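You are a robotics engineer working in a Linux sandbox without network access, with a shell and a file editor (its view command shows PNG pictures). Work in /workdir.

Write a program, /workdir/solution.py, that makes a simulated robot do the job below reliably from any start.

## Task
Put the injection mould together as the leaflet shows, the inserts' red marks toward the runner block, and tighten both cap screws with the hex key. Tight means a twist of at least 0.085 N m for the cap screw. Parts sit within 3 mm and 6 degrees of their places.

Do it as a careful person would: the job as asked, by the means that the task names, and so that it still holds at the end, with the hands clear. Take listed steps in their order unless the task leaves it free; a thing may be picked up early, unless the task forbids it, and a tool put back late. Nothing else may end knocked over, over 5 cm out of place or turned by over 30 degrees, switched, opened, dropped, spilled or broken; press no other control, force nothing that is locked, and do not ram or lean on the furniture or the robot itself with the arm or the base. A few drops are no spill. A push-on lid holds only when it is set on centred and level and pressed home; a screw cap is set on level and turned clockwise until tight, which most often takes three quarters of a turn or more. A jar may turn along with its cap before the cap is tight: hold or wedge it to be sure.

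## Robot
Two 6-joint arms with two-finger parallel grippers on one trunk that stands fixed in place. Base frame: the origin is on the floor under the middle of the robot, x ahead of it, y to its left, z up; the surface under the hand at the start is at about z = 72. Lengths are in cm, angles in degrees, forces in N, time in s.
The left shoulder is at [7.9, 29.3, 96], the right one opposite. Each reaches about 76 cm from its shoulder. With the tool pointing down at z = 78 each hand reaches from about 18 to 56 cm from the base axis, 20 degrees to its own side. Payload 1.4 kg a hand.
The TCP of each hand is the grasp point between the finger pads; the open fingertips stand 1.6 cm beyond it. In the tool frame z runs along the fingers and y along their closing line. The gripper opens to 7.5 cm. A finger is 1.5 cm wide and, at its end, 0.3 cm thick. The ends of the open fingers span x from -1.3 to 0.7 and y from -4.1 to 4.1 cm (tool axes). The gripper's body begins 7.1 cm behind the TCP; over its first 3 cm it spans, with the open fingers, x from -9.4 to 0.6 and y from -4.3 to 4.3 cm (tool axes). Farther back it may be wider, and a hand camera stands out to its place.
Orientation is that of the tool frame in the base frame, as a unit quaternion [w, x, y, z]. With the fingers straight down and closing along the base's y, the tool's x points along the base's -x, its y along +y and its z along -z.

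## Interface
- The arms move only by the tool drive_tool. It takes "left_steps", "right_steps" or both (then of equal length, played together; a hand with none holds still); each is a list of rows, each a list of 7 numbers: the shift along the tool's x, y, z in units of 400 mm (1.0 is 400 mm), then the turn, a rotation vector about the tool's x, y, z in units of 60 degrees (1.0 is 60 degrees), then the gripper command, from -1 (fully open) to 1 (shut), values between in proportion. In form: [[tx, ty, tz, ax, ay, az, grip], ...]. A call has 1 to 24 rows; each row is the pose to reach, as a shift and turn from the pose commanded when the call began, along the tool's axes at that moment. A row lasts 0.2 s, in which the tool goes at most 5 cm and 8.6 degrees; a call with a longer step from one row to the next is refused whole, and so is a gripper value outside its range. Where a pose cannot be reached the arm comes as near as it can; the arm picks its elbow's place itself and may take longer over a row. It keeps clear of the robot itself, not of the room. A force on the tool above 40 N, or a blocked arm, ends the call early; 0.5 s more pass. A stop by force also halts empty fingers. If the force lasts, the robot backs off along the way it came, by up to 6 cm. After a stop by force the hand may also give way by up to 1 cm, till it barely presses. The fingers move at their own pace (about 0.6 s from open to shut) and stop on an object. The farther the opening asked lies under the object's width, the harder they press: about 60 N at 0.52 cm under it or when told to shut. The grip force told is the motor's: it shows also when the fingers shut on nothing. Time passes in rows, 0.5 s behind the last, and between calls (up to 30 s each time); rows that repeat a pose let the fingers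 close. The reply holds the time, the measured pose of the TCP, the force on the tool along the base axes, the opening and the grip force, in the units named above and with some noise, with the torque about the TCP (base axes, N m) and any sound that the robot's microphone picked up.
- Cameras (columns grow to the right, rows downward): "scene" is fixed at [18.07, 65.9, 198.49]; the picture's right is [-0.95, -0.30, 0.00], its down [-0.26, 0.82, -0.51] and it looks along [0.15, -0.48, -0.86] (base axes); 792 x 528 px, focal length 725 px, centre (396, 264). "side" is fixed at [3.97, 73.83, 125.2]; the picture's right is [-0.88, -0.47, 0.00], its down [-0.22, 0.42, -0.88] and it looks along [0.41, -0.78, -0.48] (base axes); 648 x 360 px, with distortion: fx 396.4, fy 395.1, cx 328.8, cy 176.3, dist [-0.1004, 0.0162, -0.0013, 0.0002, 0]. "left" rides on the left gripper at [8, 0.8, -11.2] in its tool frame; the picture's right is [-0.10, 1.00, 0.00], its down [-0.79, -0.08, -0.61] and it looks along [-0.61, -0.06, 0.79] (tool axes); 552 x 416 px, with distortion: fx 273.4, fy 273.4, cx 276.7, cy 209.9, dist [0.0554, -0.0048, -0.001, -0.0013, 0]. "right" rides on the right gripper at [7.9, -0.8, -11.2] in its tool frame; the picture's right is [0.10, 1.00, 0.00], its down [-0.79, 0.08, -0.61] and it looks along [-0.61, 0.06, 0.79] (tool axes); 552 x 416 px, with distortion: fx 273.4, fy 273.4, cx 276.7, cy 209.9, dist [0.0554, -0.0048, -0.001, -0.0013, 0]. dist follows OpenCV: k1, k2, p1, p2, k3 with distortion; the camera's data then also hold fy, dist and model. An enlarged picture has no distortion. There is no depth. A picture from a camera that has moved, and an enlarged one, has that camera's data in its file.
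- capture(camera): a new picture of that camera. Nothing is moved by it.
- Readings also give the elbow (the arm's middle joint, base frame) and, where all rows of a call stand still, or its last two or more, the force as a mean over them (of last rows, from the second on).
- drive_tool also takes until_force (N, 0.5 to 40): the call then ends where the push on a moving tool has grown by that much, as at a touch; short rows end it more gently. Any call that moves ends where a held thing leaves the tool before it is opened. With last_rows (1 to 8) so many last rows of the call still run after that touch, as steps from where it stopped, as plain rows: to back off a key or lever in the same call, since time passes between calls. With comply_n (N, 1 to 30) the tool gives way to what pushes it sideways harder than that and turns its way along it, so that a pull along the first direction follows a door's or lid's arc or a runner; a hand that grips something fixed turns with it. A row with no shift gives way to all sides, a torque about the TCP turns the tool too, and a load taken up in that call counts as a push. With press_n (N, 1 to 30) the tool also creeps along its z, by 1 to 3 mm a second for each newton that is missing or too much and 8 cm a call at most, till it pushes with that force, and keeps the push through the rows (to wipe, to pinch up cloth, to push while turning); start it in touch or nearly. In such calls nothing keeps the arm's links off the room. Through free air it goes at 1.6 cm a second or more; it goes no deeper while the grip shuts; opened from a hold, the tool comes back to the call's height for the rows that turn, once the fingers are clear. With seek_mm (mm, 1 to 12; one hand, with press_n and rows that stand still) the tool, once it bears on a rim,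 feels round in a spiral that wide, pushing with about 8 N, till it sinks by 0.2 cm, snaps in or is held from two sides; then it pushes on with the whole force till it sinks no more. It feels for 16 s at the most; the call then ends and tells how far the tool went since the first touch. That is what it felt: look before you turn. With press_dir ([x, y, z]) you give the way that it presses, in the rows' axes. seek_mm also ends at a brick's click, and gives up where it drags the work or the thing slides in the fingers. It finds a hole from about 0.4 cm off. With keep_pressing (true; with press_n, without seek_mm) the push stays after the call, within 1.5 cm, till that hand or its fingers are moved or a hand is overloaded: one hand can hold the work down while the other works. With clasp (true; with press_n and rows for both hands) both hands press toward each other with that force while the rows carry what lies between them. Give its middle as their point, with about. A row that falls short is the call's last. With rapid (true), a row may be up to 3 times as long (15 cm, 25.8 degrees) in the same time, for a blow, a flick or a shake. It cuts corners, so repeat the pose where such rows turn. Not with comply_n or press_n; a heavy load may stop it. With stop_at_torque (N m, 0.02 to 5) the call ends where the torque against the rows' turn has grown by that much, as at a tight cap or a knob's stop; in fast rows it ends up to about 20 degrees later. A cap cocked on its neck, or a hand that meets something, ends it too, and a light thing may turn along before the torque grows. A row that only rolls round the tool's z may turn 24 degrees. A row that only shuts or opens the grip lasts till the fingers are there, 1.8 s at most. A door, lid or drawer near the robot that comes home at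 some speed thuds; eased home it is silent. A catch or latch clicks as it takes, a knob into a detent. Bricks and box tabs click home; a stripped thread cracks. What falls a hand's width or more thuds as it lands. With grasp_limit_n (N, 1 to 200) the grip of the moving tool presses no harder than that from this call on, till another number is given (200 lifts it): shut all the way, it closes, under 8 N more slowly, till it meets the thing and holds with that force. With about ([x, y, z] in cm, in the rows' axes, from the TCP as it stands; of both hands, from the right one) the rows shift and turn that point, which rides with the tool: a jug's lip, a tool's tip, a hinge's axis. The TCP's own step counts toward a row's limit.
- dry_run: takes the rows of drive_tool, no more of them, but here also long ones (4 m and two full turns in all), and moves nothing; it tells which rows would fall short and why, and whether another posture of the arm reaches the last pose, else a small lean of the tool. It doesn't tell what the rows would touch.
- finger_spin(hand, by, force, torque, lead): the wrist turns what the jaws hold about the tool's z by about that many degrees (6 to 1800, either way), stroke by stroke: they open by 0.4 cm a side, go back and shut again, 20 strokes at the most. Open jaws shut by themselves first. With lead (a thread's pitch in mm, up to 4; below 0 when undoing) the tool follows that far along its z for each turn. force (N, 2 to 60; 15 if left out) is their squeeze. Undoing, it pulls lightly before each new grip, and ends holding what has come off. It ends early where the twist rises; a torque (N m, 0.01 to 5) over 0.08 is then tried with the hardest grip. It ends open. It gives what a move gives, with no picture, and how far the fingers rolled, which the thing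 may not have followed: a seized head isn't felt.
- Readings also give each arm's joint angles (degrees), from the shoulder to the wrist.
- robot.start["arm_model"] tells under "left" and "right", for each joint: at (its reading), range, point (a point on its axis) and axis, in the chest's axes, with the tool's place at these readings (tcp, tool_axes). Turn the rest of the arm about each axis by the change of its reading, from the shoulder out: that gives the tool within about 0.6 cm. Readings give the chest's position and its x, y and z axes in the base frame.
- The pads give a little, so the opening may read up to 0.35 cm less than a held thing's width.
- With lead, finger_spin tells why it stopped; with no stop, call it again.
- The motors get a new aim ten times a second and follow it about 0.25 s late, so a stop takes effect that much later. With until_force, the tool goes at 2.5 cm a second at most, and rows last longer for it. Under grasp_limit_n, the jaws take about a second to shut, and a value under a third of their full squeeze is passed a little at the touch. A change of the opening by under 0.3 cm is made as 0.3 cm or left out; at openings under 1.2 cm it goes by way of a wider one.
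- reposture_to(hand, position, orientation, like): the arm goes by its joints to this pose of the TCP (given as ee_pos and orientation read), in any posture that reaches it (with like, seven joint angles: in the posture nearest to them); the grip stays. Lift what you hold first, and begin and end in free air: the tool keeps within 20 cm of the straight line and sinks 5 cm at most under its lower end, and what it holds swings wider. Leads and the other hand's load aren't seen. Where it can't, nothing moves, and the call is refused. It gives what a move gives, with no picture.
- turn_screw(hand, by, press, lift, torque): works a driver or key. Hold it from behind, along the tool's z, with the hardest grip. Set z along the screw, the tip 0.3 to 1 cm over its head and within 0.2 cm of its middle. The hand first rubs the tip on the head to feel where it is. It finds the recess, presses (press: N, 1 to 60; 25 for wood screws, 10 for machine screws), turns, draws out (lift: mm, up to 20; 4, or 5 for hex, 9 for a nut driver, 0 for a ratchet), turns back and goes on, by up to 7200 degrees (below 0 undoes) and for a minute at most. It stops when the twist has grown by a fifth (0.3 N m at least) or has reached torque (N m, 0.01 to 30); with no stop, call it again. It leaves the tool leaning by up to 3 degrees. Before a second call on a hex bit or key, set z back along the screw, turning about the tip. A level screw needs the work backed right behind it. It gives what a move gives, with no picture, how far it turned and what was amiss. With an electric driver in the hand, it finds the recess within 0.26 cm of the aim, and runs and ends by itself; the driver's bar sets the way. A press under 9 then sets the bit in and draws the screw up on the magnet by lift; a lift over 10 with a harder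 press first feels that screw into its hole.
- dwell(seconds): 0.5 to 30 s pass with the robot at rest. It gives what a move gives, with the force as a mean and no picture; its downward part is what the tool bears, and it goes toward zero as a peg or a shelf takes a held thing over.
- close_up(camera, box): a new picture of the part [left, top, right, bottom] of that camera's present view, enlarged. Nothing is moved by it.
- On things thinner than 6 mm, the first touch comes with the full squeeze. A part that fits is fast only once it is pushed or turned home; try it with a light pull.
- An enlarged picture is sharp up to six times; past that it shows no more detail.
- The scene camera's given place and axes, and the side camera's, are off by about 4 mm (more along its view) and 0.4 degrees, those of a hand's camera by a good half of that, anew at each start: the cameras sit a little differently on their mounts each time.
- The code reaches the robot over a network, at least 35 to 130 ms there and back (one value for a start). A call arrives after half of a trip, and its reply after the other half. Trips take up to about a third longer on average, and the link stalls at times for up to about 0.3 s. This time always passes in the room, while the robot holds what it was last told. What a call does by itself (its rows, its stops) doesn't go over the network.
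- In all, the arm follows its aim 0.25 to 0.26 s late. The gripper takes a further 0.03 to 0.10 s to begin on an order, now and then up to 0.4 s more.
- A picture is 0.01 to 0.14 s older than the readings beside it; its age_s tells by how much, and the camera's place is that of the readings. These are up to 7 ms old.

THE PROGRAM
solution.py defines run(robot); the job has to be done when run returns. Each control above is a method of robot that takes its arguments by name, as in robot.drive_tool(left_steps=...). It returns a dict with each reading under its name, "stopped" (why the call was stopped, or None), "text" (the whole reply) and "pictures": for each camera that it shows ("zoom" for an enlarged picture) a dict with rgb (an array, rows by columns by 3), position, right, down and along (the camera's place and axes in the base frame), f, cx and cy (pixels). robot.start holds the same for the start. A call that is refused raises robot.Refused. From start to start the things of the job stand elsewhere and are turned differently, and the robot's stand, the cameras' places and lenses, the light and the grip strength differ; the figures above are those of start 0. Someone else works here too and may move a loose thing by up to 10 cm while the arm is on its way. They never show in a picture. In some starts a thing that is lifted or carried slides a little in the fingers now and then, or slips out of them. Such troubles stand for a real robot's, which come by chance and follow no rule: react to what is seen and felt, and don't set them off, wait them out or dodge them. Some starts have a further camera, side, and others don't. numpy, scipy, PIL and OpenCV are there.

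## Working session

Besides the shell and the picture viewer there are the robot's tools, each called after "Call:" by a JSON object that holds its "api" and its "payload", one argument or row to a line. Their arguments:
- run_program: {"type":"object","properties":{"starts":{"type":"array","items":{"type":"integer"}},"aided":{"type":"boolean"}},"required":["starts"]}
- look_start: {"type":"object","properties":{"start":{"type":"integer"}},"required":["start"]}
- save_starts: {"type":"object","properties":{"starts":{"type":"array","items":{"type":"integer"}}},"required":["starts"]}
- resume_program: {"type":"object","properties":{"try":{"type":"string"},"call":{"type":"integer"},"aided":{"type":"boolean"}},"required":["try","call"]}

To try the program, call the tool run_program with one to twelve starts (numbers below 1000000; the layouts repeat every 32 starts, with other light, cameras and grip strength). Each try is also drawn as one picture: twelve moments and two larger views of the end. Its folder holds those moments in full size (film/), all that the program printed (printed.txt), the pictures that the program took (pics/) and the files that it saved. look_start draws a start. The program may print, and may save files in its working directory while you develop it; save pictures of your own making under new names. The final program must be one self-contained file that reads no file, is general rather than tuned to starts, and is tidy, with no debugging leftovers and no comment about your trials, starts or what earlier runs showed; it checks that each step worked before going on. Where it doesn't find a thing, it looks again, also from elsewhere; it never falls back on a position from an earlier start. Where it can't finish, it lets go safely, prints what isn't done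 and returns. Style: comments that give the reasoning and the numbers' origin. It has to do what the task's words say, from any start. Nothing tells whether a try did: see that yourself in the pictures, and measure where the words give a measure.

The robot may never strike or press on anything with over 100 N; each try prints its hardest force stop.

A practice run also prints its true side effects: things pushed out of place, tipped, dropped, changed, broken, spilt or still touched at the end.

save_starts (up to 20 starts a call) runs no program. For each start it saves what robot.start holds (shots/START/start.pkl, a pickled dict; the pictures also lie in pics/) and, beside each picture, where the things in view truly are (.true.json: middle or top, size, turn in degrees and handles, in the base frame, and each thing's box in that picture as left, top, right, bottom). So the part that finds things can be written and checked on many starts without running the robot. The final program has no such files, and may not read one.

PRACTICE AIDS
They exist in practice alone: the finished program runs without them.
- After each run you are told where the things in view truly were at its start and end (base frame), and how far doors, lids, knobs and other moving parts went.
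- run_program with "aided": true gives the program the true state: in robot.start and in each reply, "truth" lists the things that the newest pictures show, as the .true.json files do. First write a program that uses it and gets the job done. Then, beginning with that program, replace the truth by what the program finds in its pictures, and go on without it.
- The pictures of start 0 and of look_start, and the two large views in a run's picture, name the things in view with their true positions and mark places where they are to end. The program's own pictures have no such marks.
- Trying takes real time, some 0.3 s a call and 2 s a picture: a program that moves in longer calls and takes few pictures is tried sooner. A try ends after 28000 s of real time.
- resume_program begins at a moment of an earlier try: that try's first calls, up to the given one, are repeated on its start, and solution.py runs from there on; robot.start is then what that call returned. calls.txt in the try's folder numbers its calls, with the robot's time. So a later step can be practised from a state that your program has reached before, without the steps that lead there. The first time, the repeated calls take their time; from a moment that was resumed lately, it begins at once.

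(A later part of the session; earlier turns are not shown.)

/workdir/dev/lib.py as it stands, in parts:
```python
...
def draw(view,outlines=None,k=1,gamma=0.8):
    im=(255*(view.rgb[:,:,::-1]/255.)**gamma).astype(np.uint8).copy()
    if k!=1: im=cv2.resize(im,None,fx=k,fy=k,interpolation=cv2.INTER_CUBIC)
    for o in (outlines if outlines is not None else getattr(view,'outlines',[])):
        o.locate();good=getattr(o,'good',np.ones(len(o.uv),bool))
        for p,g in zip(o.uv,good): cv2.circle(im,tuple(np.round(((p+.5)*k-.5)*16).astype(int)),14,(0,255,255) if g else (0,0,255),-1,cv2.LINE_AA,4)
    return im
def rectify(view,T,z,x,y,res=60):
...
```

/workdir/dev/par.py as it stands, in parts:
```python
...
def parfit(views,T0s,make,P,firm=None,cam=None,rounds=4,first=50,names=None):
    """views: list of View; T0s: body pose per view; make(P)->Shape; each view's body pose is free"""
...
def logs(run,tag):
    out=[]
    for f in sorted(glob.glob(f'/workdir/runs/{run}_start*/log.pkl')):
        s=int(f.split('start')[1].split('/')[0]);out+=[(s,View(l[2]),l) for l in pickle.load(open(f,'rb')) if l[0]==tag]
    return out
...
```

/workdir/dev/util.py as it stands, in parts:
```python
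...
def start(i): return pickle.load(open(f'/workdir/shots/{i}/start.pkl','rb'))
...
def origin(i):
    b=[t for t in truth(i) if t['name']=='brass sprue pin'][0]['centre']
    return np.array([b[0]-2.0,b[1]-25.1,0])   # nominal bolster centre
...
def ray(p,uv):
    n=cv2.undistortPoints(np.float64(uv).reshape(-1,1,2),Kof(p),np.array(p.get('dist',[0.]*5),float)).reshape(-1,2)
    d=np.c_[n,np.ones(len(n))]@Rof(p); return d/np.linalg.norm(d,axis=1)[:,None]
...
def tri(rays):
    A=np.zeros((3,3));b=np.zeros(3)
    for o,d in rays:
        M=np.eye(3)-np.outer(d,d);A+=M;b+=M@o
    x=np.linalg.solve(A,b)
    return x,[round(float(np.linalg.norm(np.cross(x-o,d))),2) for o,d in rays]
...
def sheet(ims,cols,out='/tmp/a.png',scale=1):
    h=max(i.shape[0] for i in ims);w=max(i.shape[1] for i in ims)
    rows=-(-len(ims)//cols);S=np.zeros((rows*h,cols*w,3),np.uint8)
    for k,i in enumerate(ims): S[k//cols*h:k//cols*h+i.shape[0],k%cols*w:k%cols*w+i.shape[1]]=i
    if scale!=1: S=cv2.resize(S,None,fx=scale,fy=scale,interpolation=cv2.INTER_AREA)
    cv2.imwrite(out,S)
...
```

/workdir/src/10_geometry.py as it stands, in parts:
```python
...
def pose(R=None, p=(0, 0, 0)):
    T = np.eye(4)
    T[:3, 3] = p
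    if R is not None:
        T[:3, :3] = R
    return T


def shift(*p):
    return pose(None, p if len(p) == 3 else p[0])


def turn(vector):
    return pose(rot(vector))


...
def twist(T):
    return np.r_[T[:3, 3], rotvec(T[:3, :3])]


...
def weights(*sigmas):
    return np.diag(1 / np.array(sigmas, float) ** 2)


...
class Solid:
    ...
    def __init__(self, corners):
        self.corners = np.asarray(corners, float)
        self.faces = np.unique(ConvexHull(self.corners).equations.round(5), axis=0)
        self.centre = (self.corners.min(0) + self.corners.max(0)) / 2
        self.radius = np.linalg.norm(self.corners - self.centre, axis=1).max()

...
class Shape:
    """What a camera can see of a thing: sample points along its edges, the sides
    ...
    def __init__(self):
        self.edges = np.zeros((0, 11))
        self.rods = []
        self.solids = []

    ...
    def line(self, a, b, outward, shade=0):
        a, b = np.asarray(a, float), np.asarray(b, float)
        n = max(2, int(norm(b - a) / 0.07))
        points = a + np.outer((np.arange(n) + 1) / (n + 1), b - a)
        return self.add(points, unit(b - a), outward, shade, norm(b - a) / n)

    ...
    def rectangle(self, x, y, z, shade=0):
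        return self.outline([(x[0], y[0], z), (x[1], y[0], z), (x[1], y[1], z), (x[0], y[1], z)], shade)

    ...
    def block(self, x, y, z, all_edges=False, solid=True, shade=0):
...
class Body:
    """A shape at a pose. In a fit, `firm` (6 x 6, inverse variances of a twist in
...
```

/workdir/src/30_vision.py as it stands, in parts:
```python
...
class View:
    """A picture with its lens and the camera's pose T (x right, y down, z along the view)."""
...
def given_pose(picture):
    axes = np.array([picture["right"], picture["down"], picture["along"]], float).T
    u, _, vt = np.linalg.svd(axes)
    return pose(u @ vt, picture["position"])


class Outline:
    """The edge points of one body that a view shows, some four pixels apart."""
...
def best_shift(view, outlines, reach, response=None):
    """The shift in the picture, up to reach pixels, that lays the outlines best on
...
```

View /tmp/b.png

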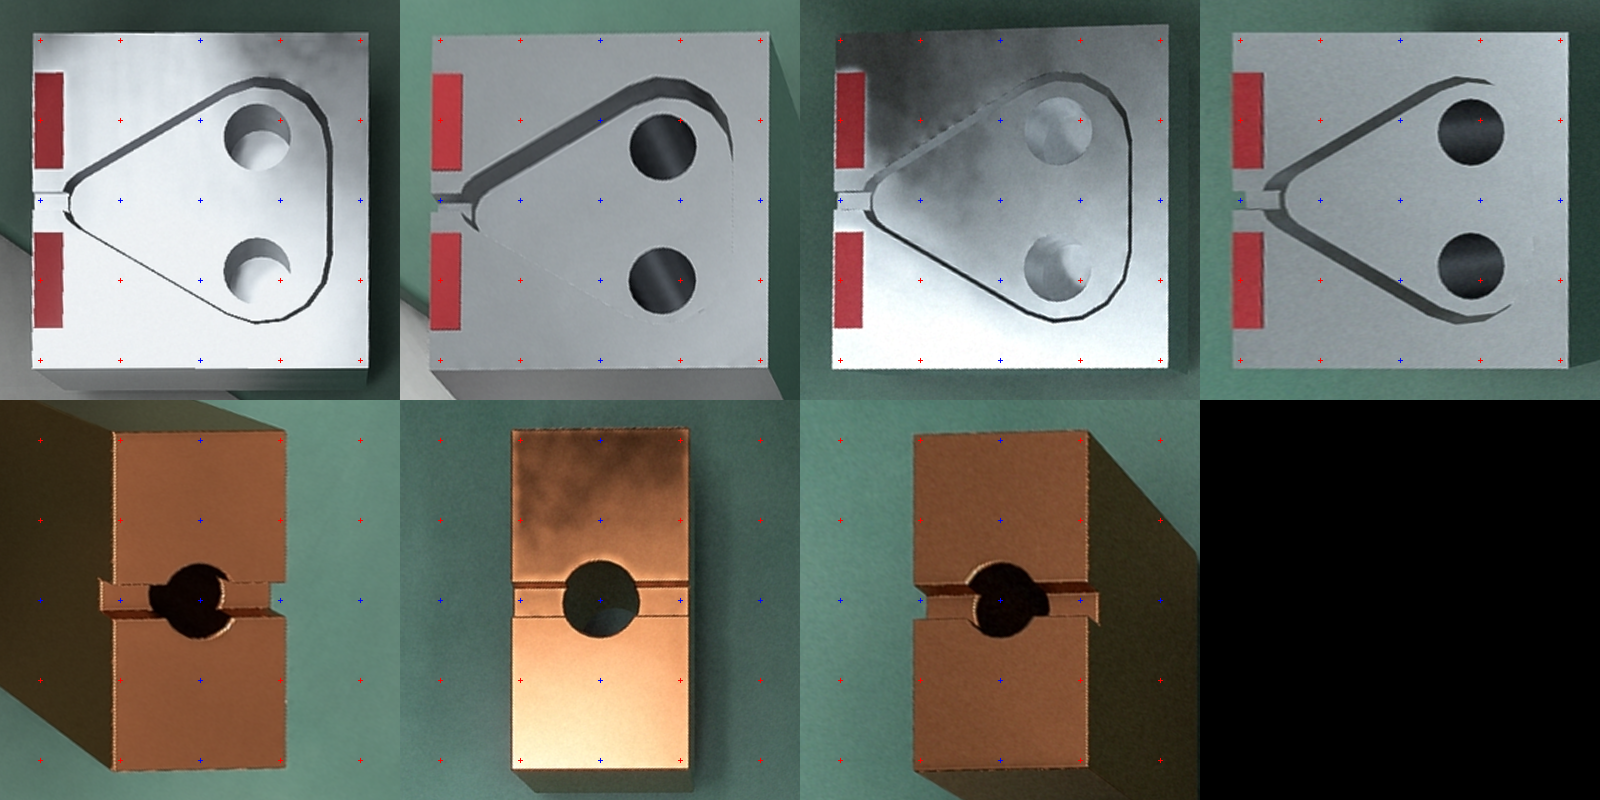

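```bash
cd /workdir/dev && cat > m3.py <<'EOF'
from par import *
ims=[]
def run(L,Tf,mk,P,first=60,show=(0,),**k):
    P,Ts=parfit([l[1] for l in L],[Tf(l[0]) for l in L],mk,P,first=first,rounds=6,**k)
    for i in show: ims.append(draw(L[i][1]))
    return P,Ts
# right rack + key rests + mat, in the nominal frame (origin: bolster centre on the mat), bolster fixed as reference
def bol(s):
    s.block((-4.5,4.5),(-11.5,11.5),(0,2.8))
    for a in(-1,1):
        for b in(-1,1): s.rim(.615,2.8,(1.6*a,9*b))
        s.rim(.3,2.8,(0,7*a))
    return s
def right(P):
    s=bol(Shape())
    s.block((P['x0'],P['x1']),(P['y0'],P['y1']),(0,P['h']),True).rim(P['r'],P['h'],(P['hx'],P['hy1'])).rim(P['r'],P['h'],(P['hx'],P['hy2']))
    s.block((P['ax0'],P['ax1']),(P['ay0'],P['ay1']),(0,P['ah']),True).block((P['bx0'],P['bx1']),(P['by0'],P['by1']),(0,P['ah']),True)
    s.rod(.27,(P['kx'],P['ky0']+.6,P['kz']),(P['kx'],P['ky1'],P['kz']),1).rod(.27,(P['kx']+.6,P['ky0'],P['kz']),(P['kx1'],P['ky0'],P['kz']),1)
    s.line((P['kx']-.2,P['ky1'],P['kz']+.15),(P['kx']+.2,P['ky1'],P['kz']+.15),Y,1).line((P['kx1'],P['ky0']-.2,P['kz']+.15),(P['kx1'],P['ky0']+.2,P['kz']+.15),X,1)
    s.rim(P['br'],4.0,(-7.5,-30.5),0).rim(P['bi'],4.0,(-7.5,-30.5),0)
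    return s
L=logs('009','key')+logs('009','bush')
# first guess from a rectified view
s,v,l=L[4];b=Body(bol(Shape()),shift(origin(s)+[0,0,72.8]));d,sc=best_shift(v,[Outline(v,b,[])],40);v.T=v.T@turn(np.array([d[1],-d[0],0])/v.f[0]/RAD);fit(v,[b],weights(1,1,1,3,3,3),reach=12)
out=[rectify(v,b.T,z,(-12,8),(-36,-10),30) for z in(1.3,2.4)]
L2=logs('009','brass sprue pin')+logs('009','guide pillar')
s,v,l=L2[2];print(s)
b=Body(bol(Shape()),shift(origin(s)+[0,0,72.8]));d,sc=best_shift(v,[Outline(v,b,[])],40);v.T=v.T@turn(np.array([d[1],-d[0],0])/v.f[0]/RAD);fit(v,[b],weights(1,1,1,3,3,3),reach=12)
out+=[rectify(v,b.T,z,(-4,14),(19,45),30) for z in(1.6,)]
sheet(out,3)
EOF
python3 m3.py
```

```text
20
```

View /tmp/a.png

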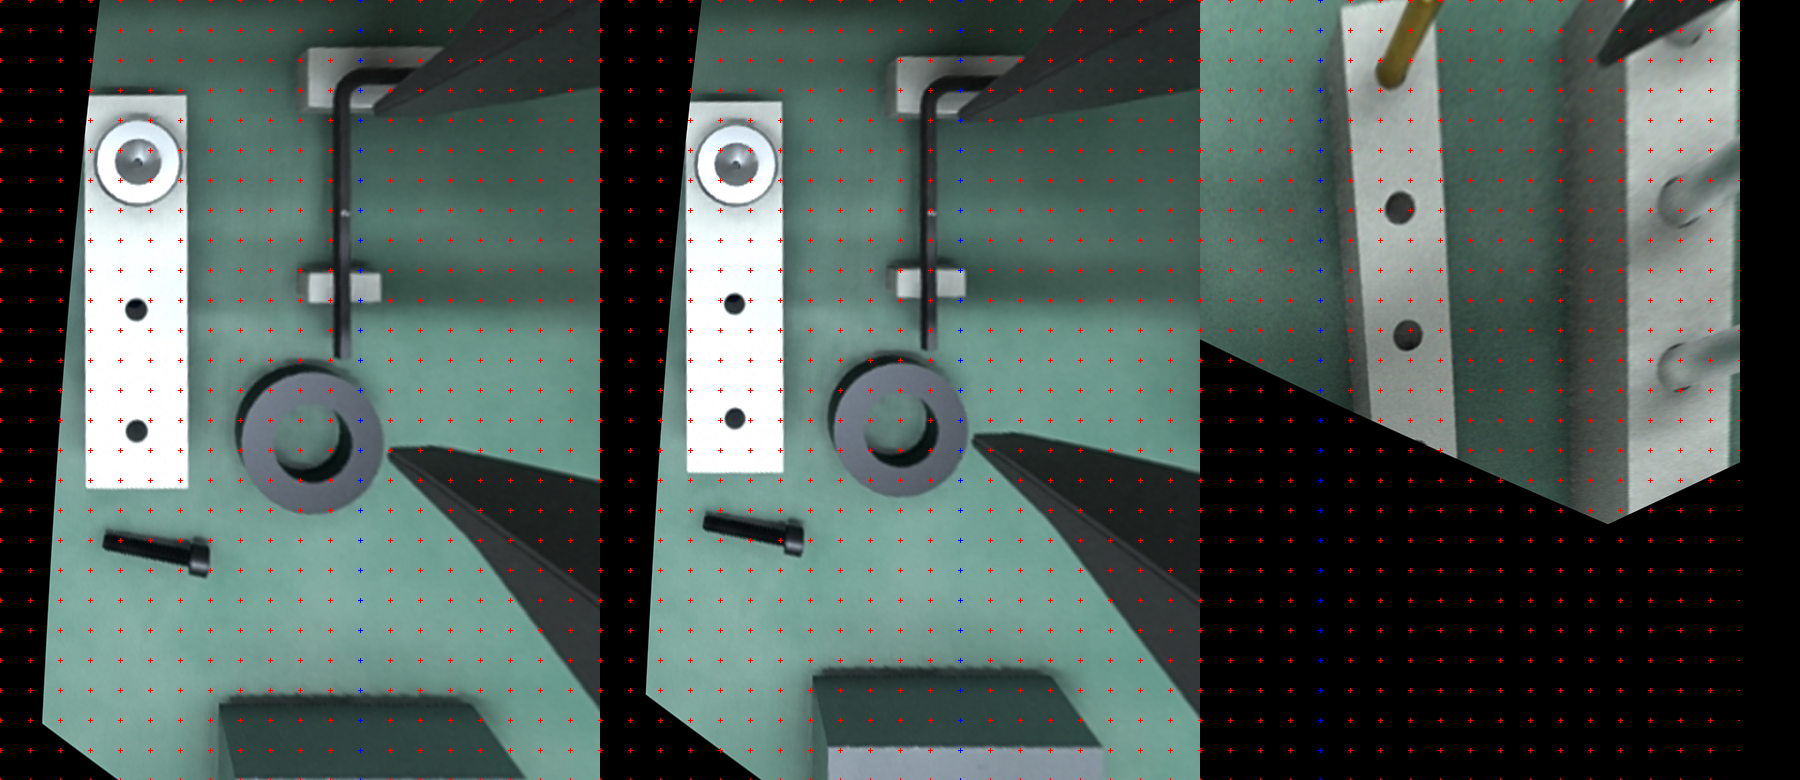

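```bash
cd /workdir/dev && cat > m4.py <<'EOF'
from par import *
def station(P):
    s=Shape()
    s.block((-4.5,4.5),(-11.5,11.5),(0,2.8))
    for a in(-1,1):
        for b in(-1,1): s.rim(.615,2.8,(1.6*a,9*b))
        s.rim(.3,2.8,(0,7*a))
    s.block((P['x0'],P['x1']),(P['y0'],P['y1']),(0,P['h']),True).rim(P['r'],P['h'],(P['hx'],P['hy1'])).rim(P['r'],P['h'],(P['hx'],P['hy2']))
    s.block((P['ax0'],P['ax1']),(P['ay0'],P['ay1']),(0,P['ah']),True).block((P['bx0'],P['bx1']),(P['by0'],P['by1']),(0,P['ah']),True)
    s.rod(P['kr'],(P['kx'],P['ky0']+.8,P['kz']),(P['kx'],P['ky1'],P['kz']),1).rod(P['kr'],(P['kx']+.8,P['ky0'],P['kz']),(P['kx1'],P['ky0'],P['kz']),1)
    s.line((P['kx']-.2,P['ky1'],P['kz']),(P['kx']+.2,P['ky1'],P['kz']),Y,1).line((P['kx1'],P['ky0']-.2,P['kz']),(P['kx1'],P['ky0']+.2,P['kz']),X,1)
    s.rod(1.3,(-7.5,-30.5,2.5),(-7.5,-30.5,3.85))
    s.block((P['cx0'],P['cx1']),(P['cy0'],P['cy1']),(0,P['ch']),True)
    for k in range(4): s.rim(P['cr'],P['ch'],(P['chx'],P['chy']+P['cs']*k));s.rod(.6,(9.5,25.5+4.5*k,2.6),(9.5,25.5+4.5*k,5.9))
    s.block((P['px0'],P['px1']),(P['py0'],P['py1']),(0,P['ph']),True)
    s.rectangle((P['mx0'],P['mx1']),(P['my0'],P['my1']),0)
    return s
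P=dict(x0=-9.1,x1=-5.9,y0=-32.6,y1=-20.3,h=2.4,r=.35,hx=-7.5,hy1=-25.9,hy2=-22,ax0=-1.7,ax1=3.3,ay0=-34.4,ay1=-32.4,ah=1.2,bx0=-1.7,bx1=.7,by0=-26.9,by1=-25.9,kr=.27,kx=-.6,ky0=-33.4,ky1=-24.1,kx1=2.6,kz=1.45,
 cx0=.7,cx1=3.3,cy0=23.3,cy1=41.3,ch=1.6,cr=.45,chx=2,chy=28.7,cs=3.6,px0=8,px1=11,py0=23.7,py1=40.8,ph=2.6,mx0=-16.2,mx1=16.2,my0=-43,my1=43)
S=[2,3,9,10,12,13,14,20,22,23,24,25,26,28]
V=[View(start(s)['pictures']['scene']) for s in S];T=[shift(origin(s)+[0,0,72.8]) for s in S]
import __main__
Outline.__init__.__defaults__=(1500,)
P,Ts=parfit(V,T,station,P,first=0,rounds=5,firm=weights(1,1,1,1,1,1))
L=logs('009','key')+logs('009','bush')+logs('009','brass sprue pin')+logs('009','bolster')[:3]
P,Ts=parfit(V+[l[1] for l in L],Ts+[shift(origin(l[0])+[0,0,72.8]) for l in L],station,P,first=25,rounds=5,firm=weights(3,3,3,4,4,4))
sheet([draw(V[0],k=2)],1)
EOF
time python3 m4.py
```

```text
{'x0': '-9.039+-0.027', 'x1': '-5.814+-0.020', 'y0': '-32.645+-0.028', 'y1': '-20.382+-0.026', 'h': '2.649+-0.027', 'r': '0.300+-0.025', 'hx': '-7.435+-0.042', 'hy1': '-25.965+-0.053', 'hy2': '-22.166+-0.050', 'ax0': '-1.670+-0.038', 'ax1': '3.501+-0.027', 'ay0': '-34.434+-0.026', 'ay1': '-32.487+-0.024', 'ah': '1.402+-0.028', 'bx0': '-1.680+-0.048', 'bx1': '0.689+-0.034', 'by0': '-26.939+-0.028', 'by1': '-25.984+-0.029', 'kr': '0.236+-0.008', 'kx': '-0.618+-0.030', 'ky0': '-33.419+-0.027', 'ky1': '-24.172+-0.122', 'kx1': '2.721+-0.066', 'kz': '1.715+-0.041', 'cx0': '0.712+-0.017', 'cx1': '3.327+-0.012', 'cy0': '23.280+-0.024', 'cy1': '41.244+-0.026', 'ch': '1.457+-0.019', 'cr': '0.380+-0.013', 'chx': '2.025+-0.022', 'chy': '28.663+-0.032', 'cs': '3.596+-0.016', 'px0': '7.941+-0.019', 'px1': '10.951+-0.015', 'py0': '23.503+-0.023', 'py1': '40.928+-0.023', 'ph': '2.166+-0.026', 'mx0':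 '-15.872+-0.020', 'mx1': '16.871+-0.010', 'my0': '-43.000+-0.026', 'my1': '43.034+-0.019'} [0.95, 0.93, 0.93, 0.6, 0.76, 0.93, 0.94, 0.9, 0.89, 0.74, 0.91, 0.95, 0.87, 0.96]
{'x0': '-9.091+-0.007', 'x1': '-5.891+-0.007', 'y0': '-32.669+-0.012', 'y1': '-20.379+-0.011', 'h': '2.589+-0.007', 'r': '0.334+-0.005', 'hx': '-7.491+-0.009', 'hy1': '-25.969+-0.013', 'hy2': '-22.171+-0.013', 'ax0': '-1.668+-0.010', 'ax1': '3.504+-0.014', 'ay0': '-34.473+-0.012', 'ay1': '-32.490+-0.012', 'ah': '1.362+-0.009', 'bx0': '-1.669+-0.013', 'bx1': '0.701+-0.016', 'by0': '-26.938+-0.013', 'by1': '-25.987+-0.013', 'kr': '0.259+-0.003', 'kx': '-0.692+-0.008', 'ky0': '-33.442+-0.013', 'ky1': '-24.108+-0.042', 'kx1': '2.685+-0.075', 'kz': '1.643+-0.009', 'cx0': '0.680+-0.010', 'cx1': '3.297+-0.009', 'cy0': '23.274+-0.017', 'cy1': '41.270+-0.024', 'ch': '1.419+-0.012', 'cr': '0.409+-0.010', 'chx': '1.981+-0.016', 'chy': '28.692+-0.023', 'cs': '3.594+-0.015', 'px0': '7.971+-0.010', 'px1': '10.967+-0.010', 'py0': '23.492+-0.018', 'py1': '40.961+-0.021', 'ph': '2.186+-0.010', 'mx0': '-15.974+-0.010', 'mx1': '16.897+-0.009', 'my0': '-42.943+-0.017', 'my1': '43.068+-0.017'} [0.96, 0.92, 0.94, 0.59, 0.76, 0.94, 0.93, 0.93, 0.88, 0.78, 0.92, 0.95, 0.83, 0.95, 0.86, 0.88, 0.92, 0.85, 0.79, 0.84, 0.83, 0.43, 0.8, 0.87, 0.66, 0.8, 0.87, 0.49, 0.69, 0.23, 0.23, 0.82, 0.82, 0.71]
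real	2m41.612s
user	2m40.268s
sys	0m0.555s
```

View /tmp/a.png

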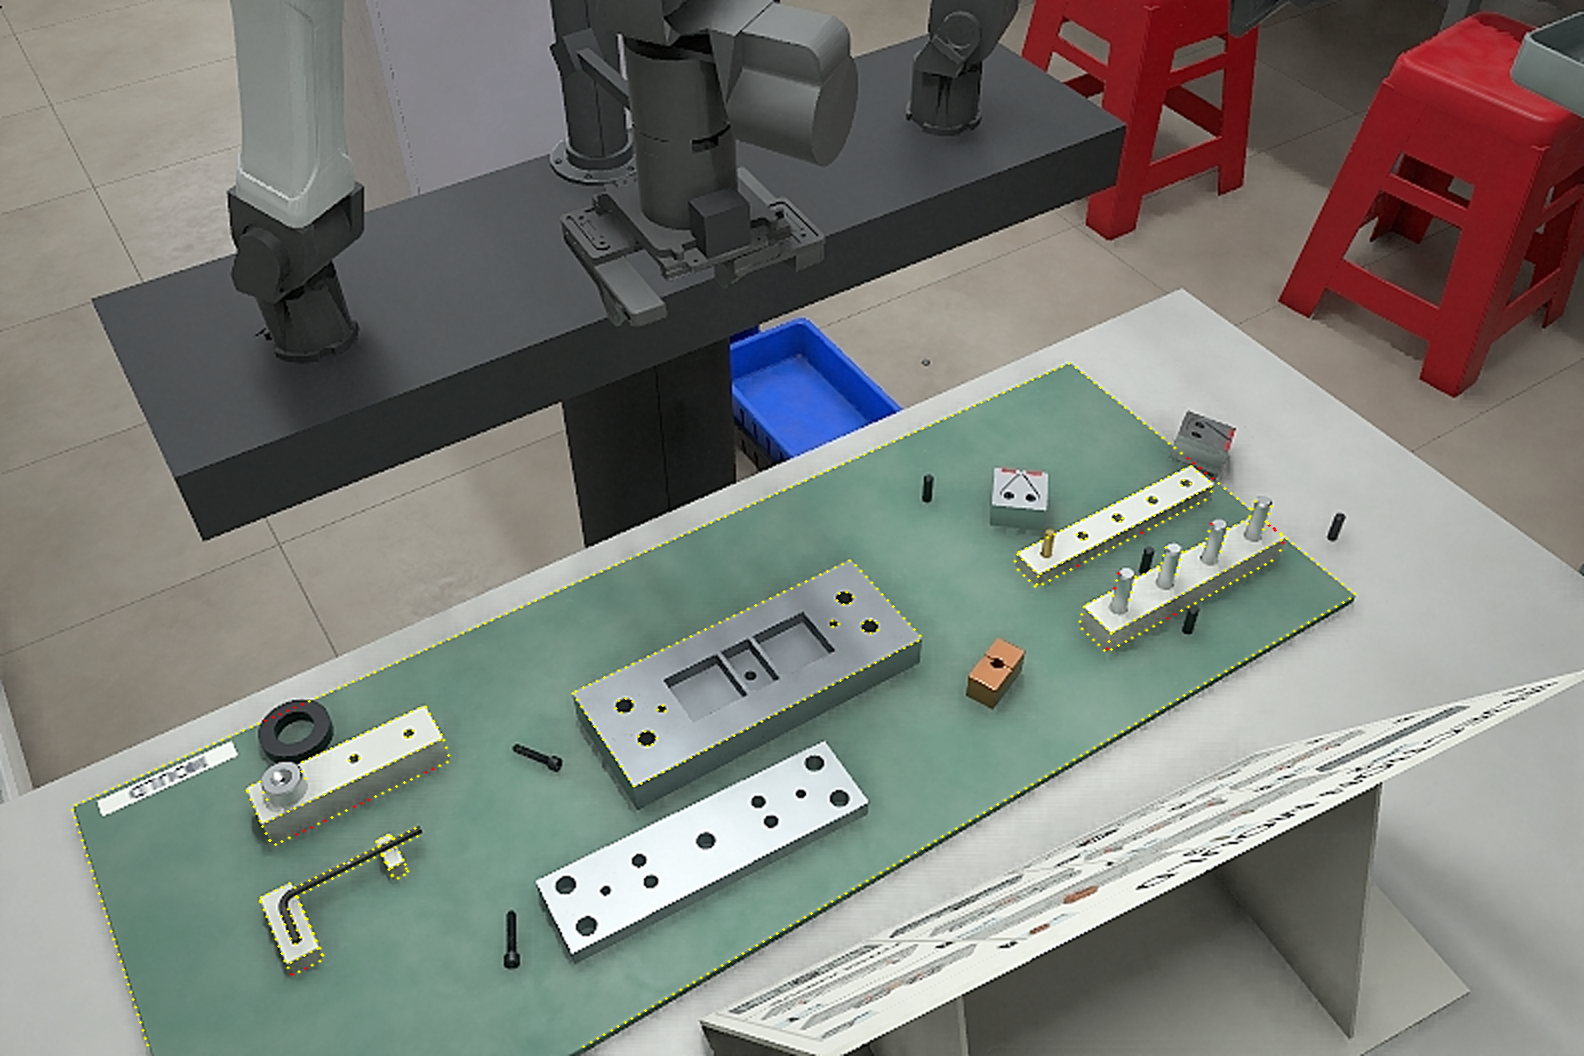

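```bash
cd /workdir/dev
python3 -c "
from par import *
import util
def T(obs):
    rs=[]
    for i,c,uv in obs:
        p=start(i)['pictures'][c]; rs.append((np.array(p['position']),util.ray(p,uv)[0]))
    x,e=util.tri(rs); return x.round(1),e
print('beam front right top',T([(2,'scene',(88,238)),(9,'scene',(188,160)),(4,'scene',(558,211)),(8,'scene',(492,130))]))
print('beam back right top',T([(2,'scene',(46,149)),(9,'scene',(172,81)),(4,'scene',(680,247)),(8,'scene',(604,130))]))
print('beam front right bottom',T([(2,'scene',(101,270)),(9,'scene',(199,188)),(10,'scene',(315,113))]))
print('beam front left top',T([(2,'scene',(562,62)),(9,'scene',(626,61))]))
ims=[]
for s in (10,20):
  log=pickle.load(open(f'/workdir/runs/009_start{s}/log.pkl','rb'))
  for l in log:
    if l[0] in('fing1','fingz1','fingz0.8','fing0.3'): ims.append(draw(View(l[2]),[],gamma=0.55));print(l[0],l[3]['right_opening'])
sheet(ims,4,scale=.85)
for i in range(4):
  st=start(i)
  for h in('left','right'):
    q=st[h+'_orientation'];R=Rotation.from_quat(q[1:]+q[:1]).as_matrix()
    M=inv(pose(R,st[h+'_ee_pos']))@given_pose(st['pictures'][h]);print(h,twist(M),st['pictures'][h]['f'])
"
```

```text
beam front right top (array([ 16.8, -42.7,  85.9]), [0.42, 0.52, 0.58, 0.4])
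beam back right top (array([ -7.2, -42.8,  86. ]), [0.35, 0.25, 0.2, 0.3])
beam front right bottom (array([ 17.3, -42.8,  79.8]), [0.58, 0.06, 0.58])
beam front left top (array([18.2, 41.8, 87.6]), [0.04, 0.04])
fing1 0.0
fingz1 0.0
fingz0.8 0.8
fing0.3 2.6
fing1 0.0
fingz1 0.0
fingz0.8 0.81
fing0.3 2.59
left [  7.89   0.8  -11.29 -28.41 -31.38  91.77] 273.4
right [  7.92  -0.8  -11.19 -30.49 -27.57  81.03] 273.4
left [  7.91   0.77 -11.32 -28.38 -31.33  91.82] 273.4
right [  7.94  -0.81 -11.19 -30.52 -27.72  81.09] 273.4
left [  7.94   0.76 -11.28 -28.47 -31.41  91.77] 273.4
right [  7.97  -0.81 -11.18 -30.6  -27.69  81.21] 273.4
left [  7.96   0.73 -11.28 -28.46 -31.32  91.9 ] 273.4
right [  7.96  -0.78 -11.18 -30.58 -27.58  81.16] 273.4
```

View /tmp/a.png

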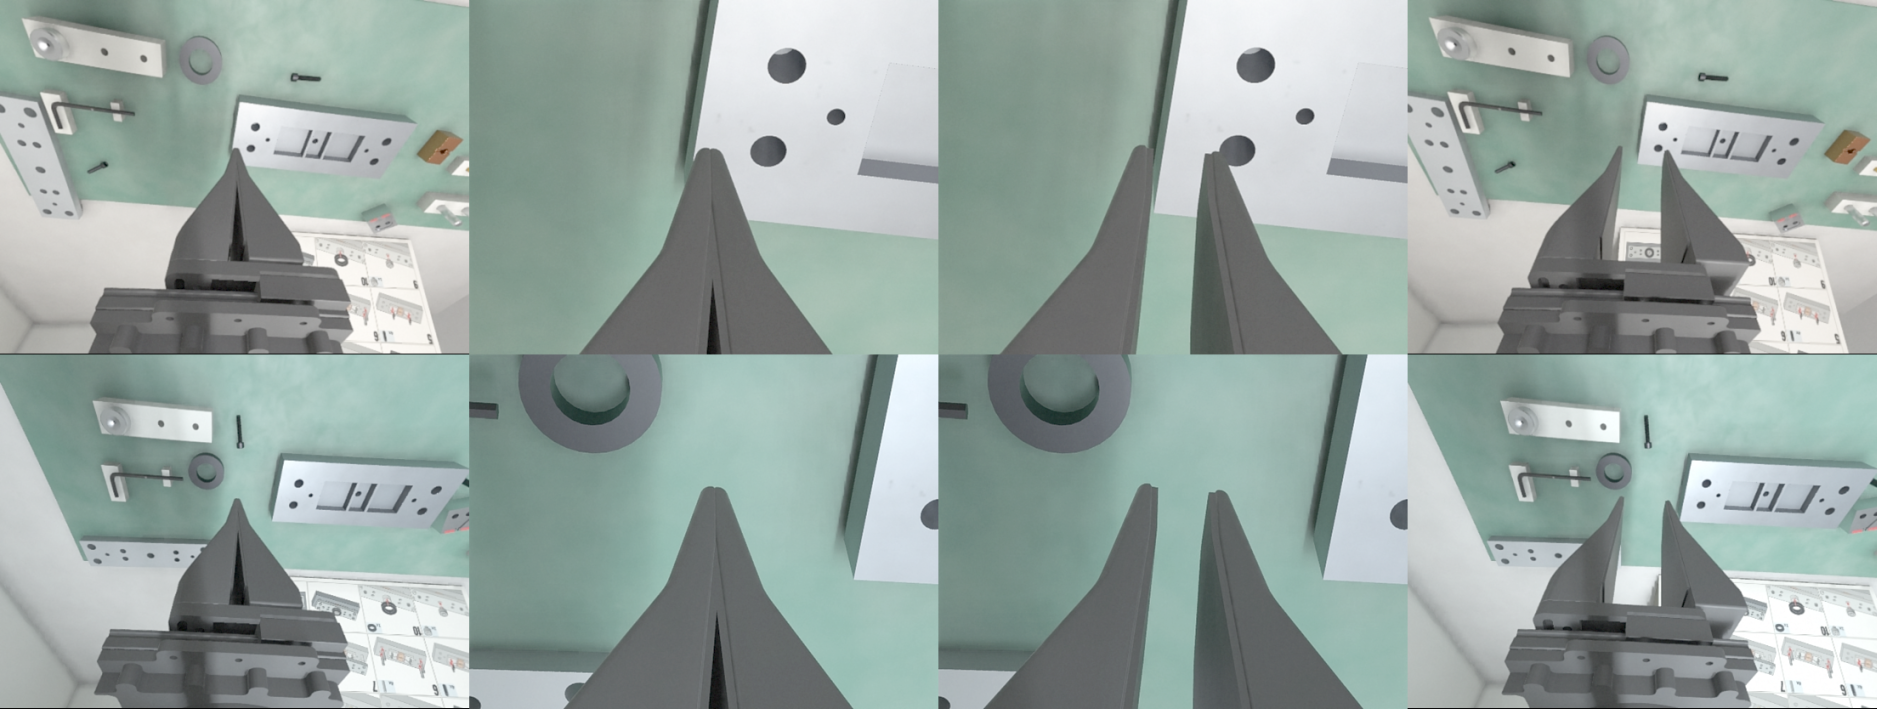

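```bash
cd /workdir && ls -la . src dev runs && wc -l src/* dev/*
```

```text
.:
total 40
drwxr-xr-x  8 agent agent 4096 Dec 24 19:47 .
drwxr-xr-x 22 root  root  4096 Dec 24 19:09 ..
drwxr-xr-x  3 agent agent 4096 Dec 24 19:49 dev
drwxr-xr-x  2 agent agent 4096 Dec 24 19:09 pics
drwxr-xr-x 12 agent agent 4096 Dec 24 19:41 runs
drwxr-xr-x 34 agent agent 4096 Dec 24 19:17 shots
-rw-r--r--  1 agent agent 2540 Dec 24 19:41 solution.py
drwxr-xr-x  2 agent agent 4096 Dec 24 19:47 src
drwxr-xr-x  3 agent agent 4096 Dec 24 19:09 start0

dev:
total 52
drwxr-xr-x 3 agent agent 4096 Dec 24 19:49 .
drwxr-xr-x 8 agent agent 4096 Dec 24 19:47 ..
drwxr-xr-x 2 agent agent 4096 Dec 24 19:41 __pycache__
-rw-r--r-- 1 agent agent 1926 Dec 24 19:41 exp.py
-rw-r--r-- 1 agent agent  809 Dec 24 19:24 fk0.py
-rw-r--r-- 1 agent agent 2605 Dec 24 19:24 kin.py
-rw-r--r-- 1 agent agent 1421 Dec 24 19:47 lib.py
-rw-r--r-- 1 agent agent  714 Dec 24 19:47 m1.py
-rw-r--r-- 1 agent agent 1486 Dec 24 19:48 m2.py
-rw-r--r-- 1 agent agent 1863 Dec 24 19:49 m3.py
-rw-r--r-- 1 agent agent 2028 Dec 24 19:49 m4.py
-rw-r--r-- 1 agent agent 2136 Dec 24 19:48 par.py
-rw-r--r-- 1 agent agent 2896 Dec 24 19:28 util.py

runs:
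total 48
drwxr-xr-x 12 agent agent 4096 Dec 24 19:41 .
drwxr-xr-x  8 agent agent 4096 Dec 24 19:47 ..
drwxr-xr-x  3 agent agent 4096 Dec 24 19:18 003_start7
drwxr-xr-x  4 agent agent 4096 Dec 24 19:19 004_start7
drwxr-xr-x  4 agent agent 4096 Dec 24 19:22 005_start2
drwxr-xr-x  4 agent agent 4096 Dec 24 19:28 006_start20
drwxr-xr-x  4 agent agent 4096 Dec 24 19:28 006_start7
drwxr-xr-x  4 agent agent 4096 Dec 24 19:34 007_start20
drwxr-xr-x  4 agent agent 4096 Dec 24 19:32 007_start7
drwxr-xr-x  4 agent agent 4096 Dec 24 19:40 008_start7
drwxr-xr-x  4 agent agent 4096 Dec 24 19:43 009_start10
drwxr-xr-x  4 agent agent 4096 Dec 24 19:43 009_start20

src:
total 32
drwxr-xr-x 2 agent agent  4096 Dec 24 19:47 .
drwxr-xr-x 8 agent agent  4096 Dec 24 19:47 ..
-rw-r--r-- 1 agent agent   203 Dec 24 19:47 00_head.py
-rw-r--r-- 1 agent agent  6949 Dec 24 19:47 10_geometry.py
-rw-r--r-- 1 agent agent 11136 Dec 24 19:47 30_vision.py
      7 src/00_head.py
    201 src/10_geometry.py
    208 src/30_vision.py
      0 dev/__pycache__
     35 dev/exp.py
     17 dev/fk0.py
     51 dev/kin.py
     23 dev/lib.py
     15 dev/m1.py
     29 dev/m2.py
     30 dev/m3.py
     27 dev/m4.py
     36 dev/par.py
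     47 dev/util.py
    726 totalwc: dev/__pycache__: Is a directory
```

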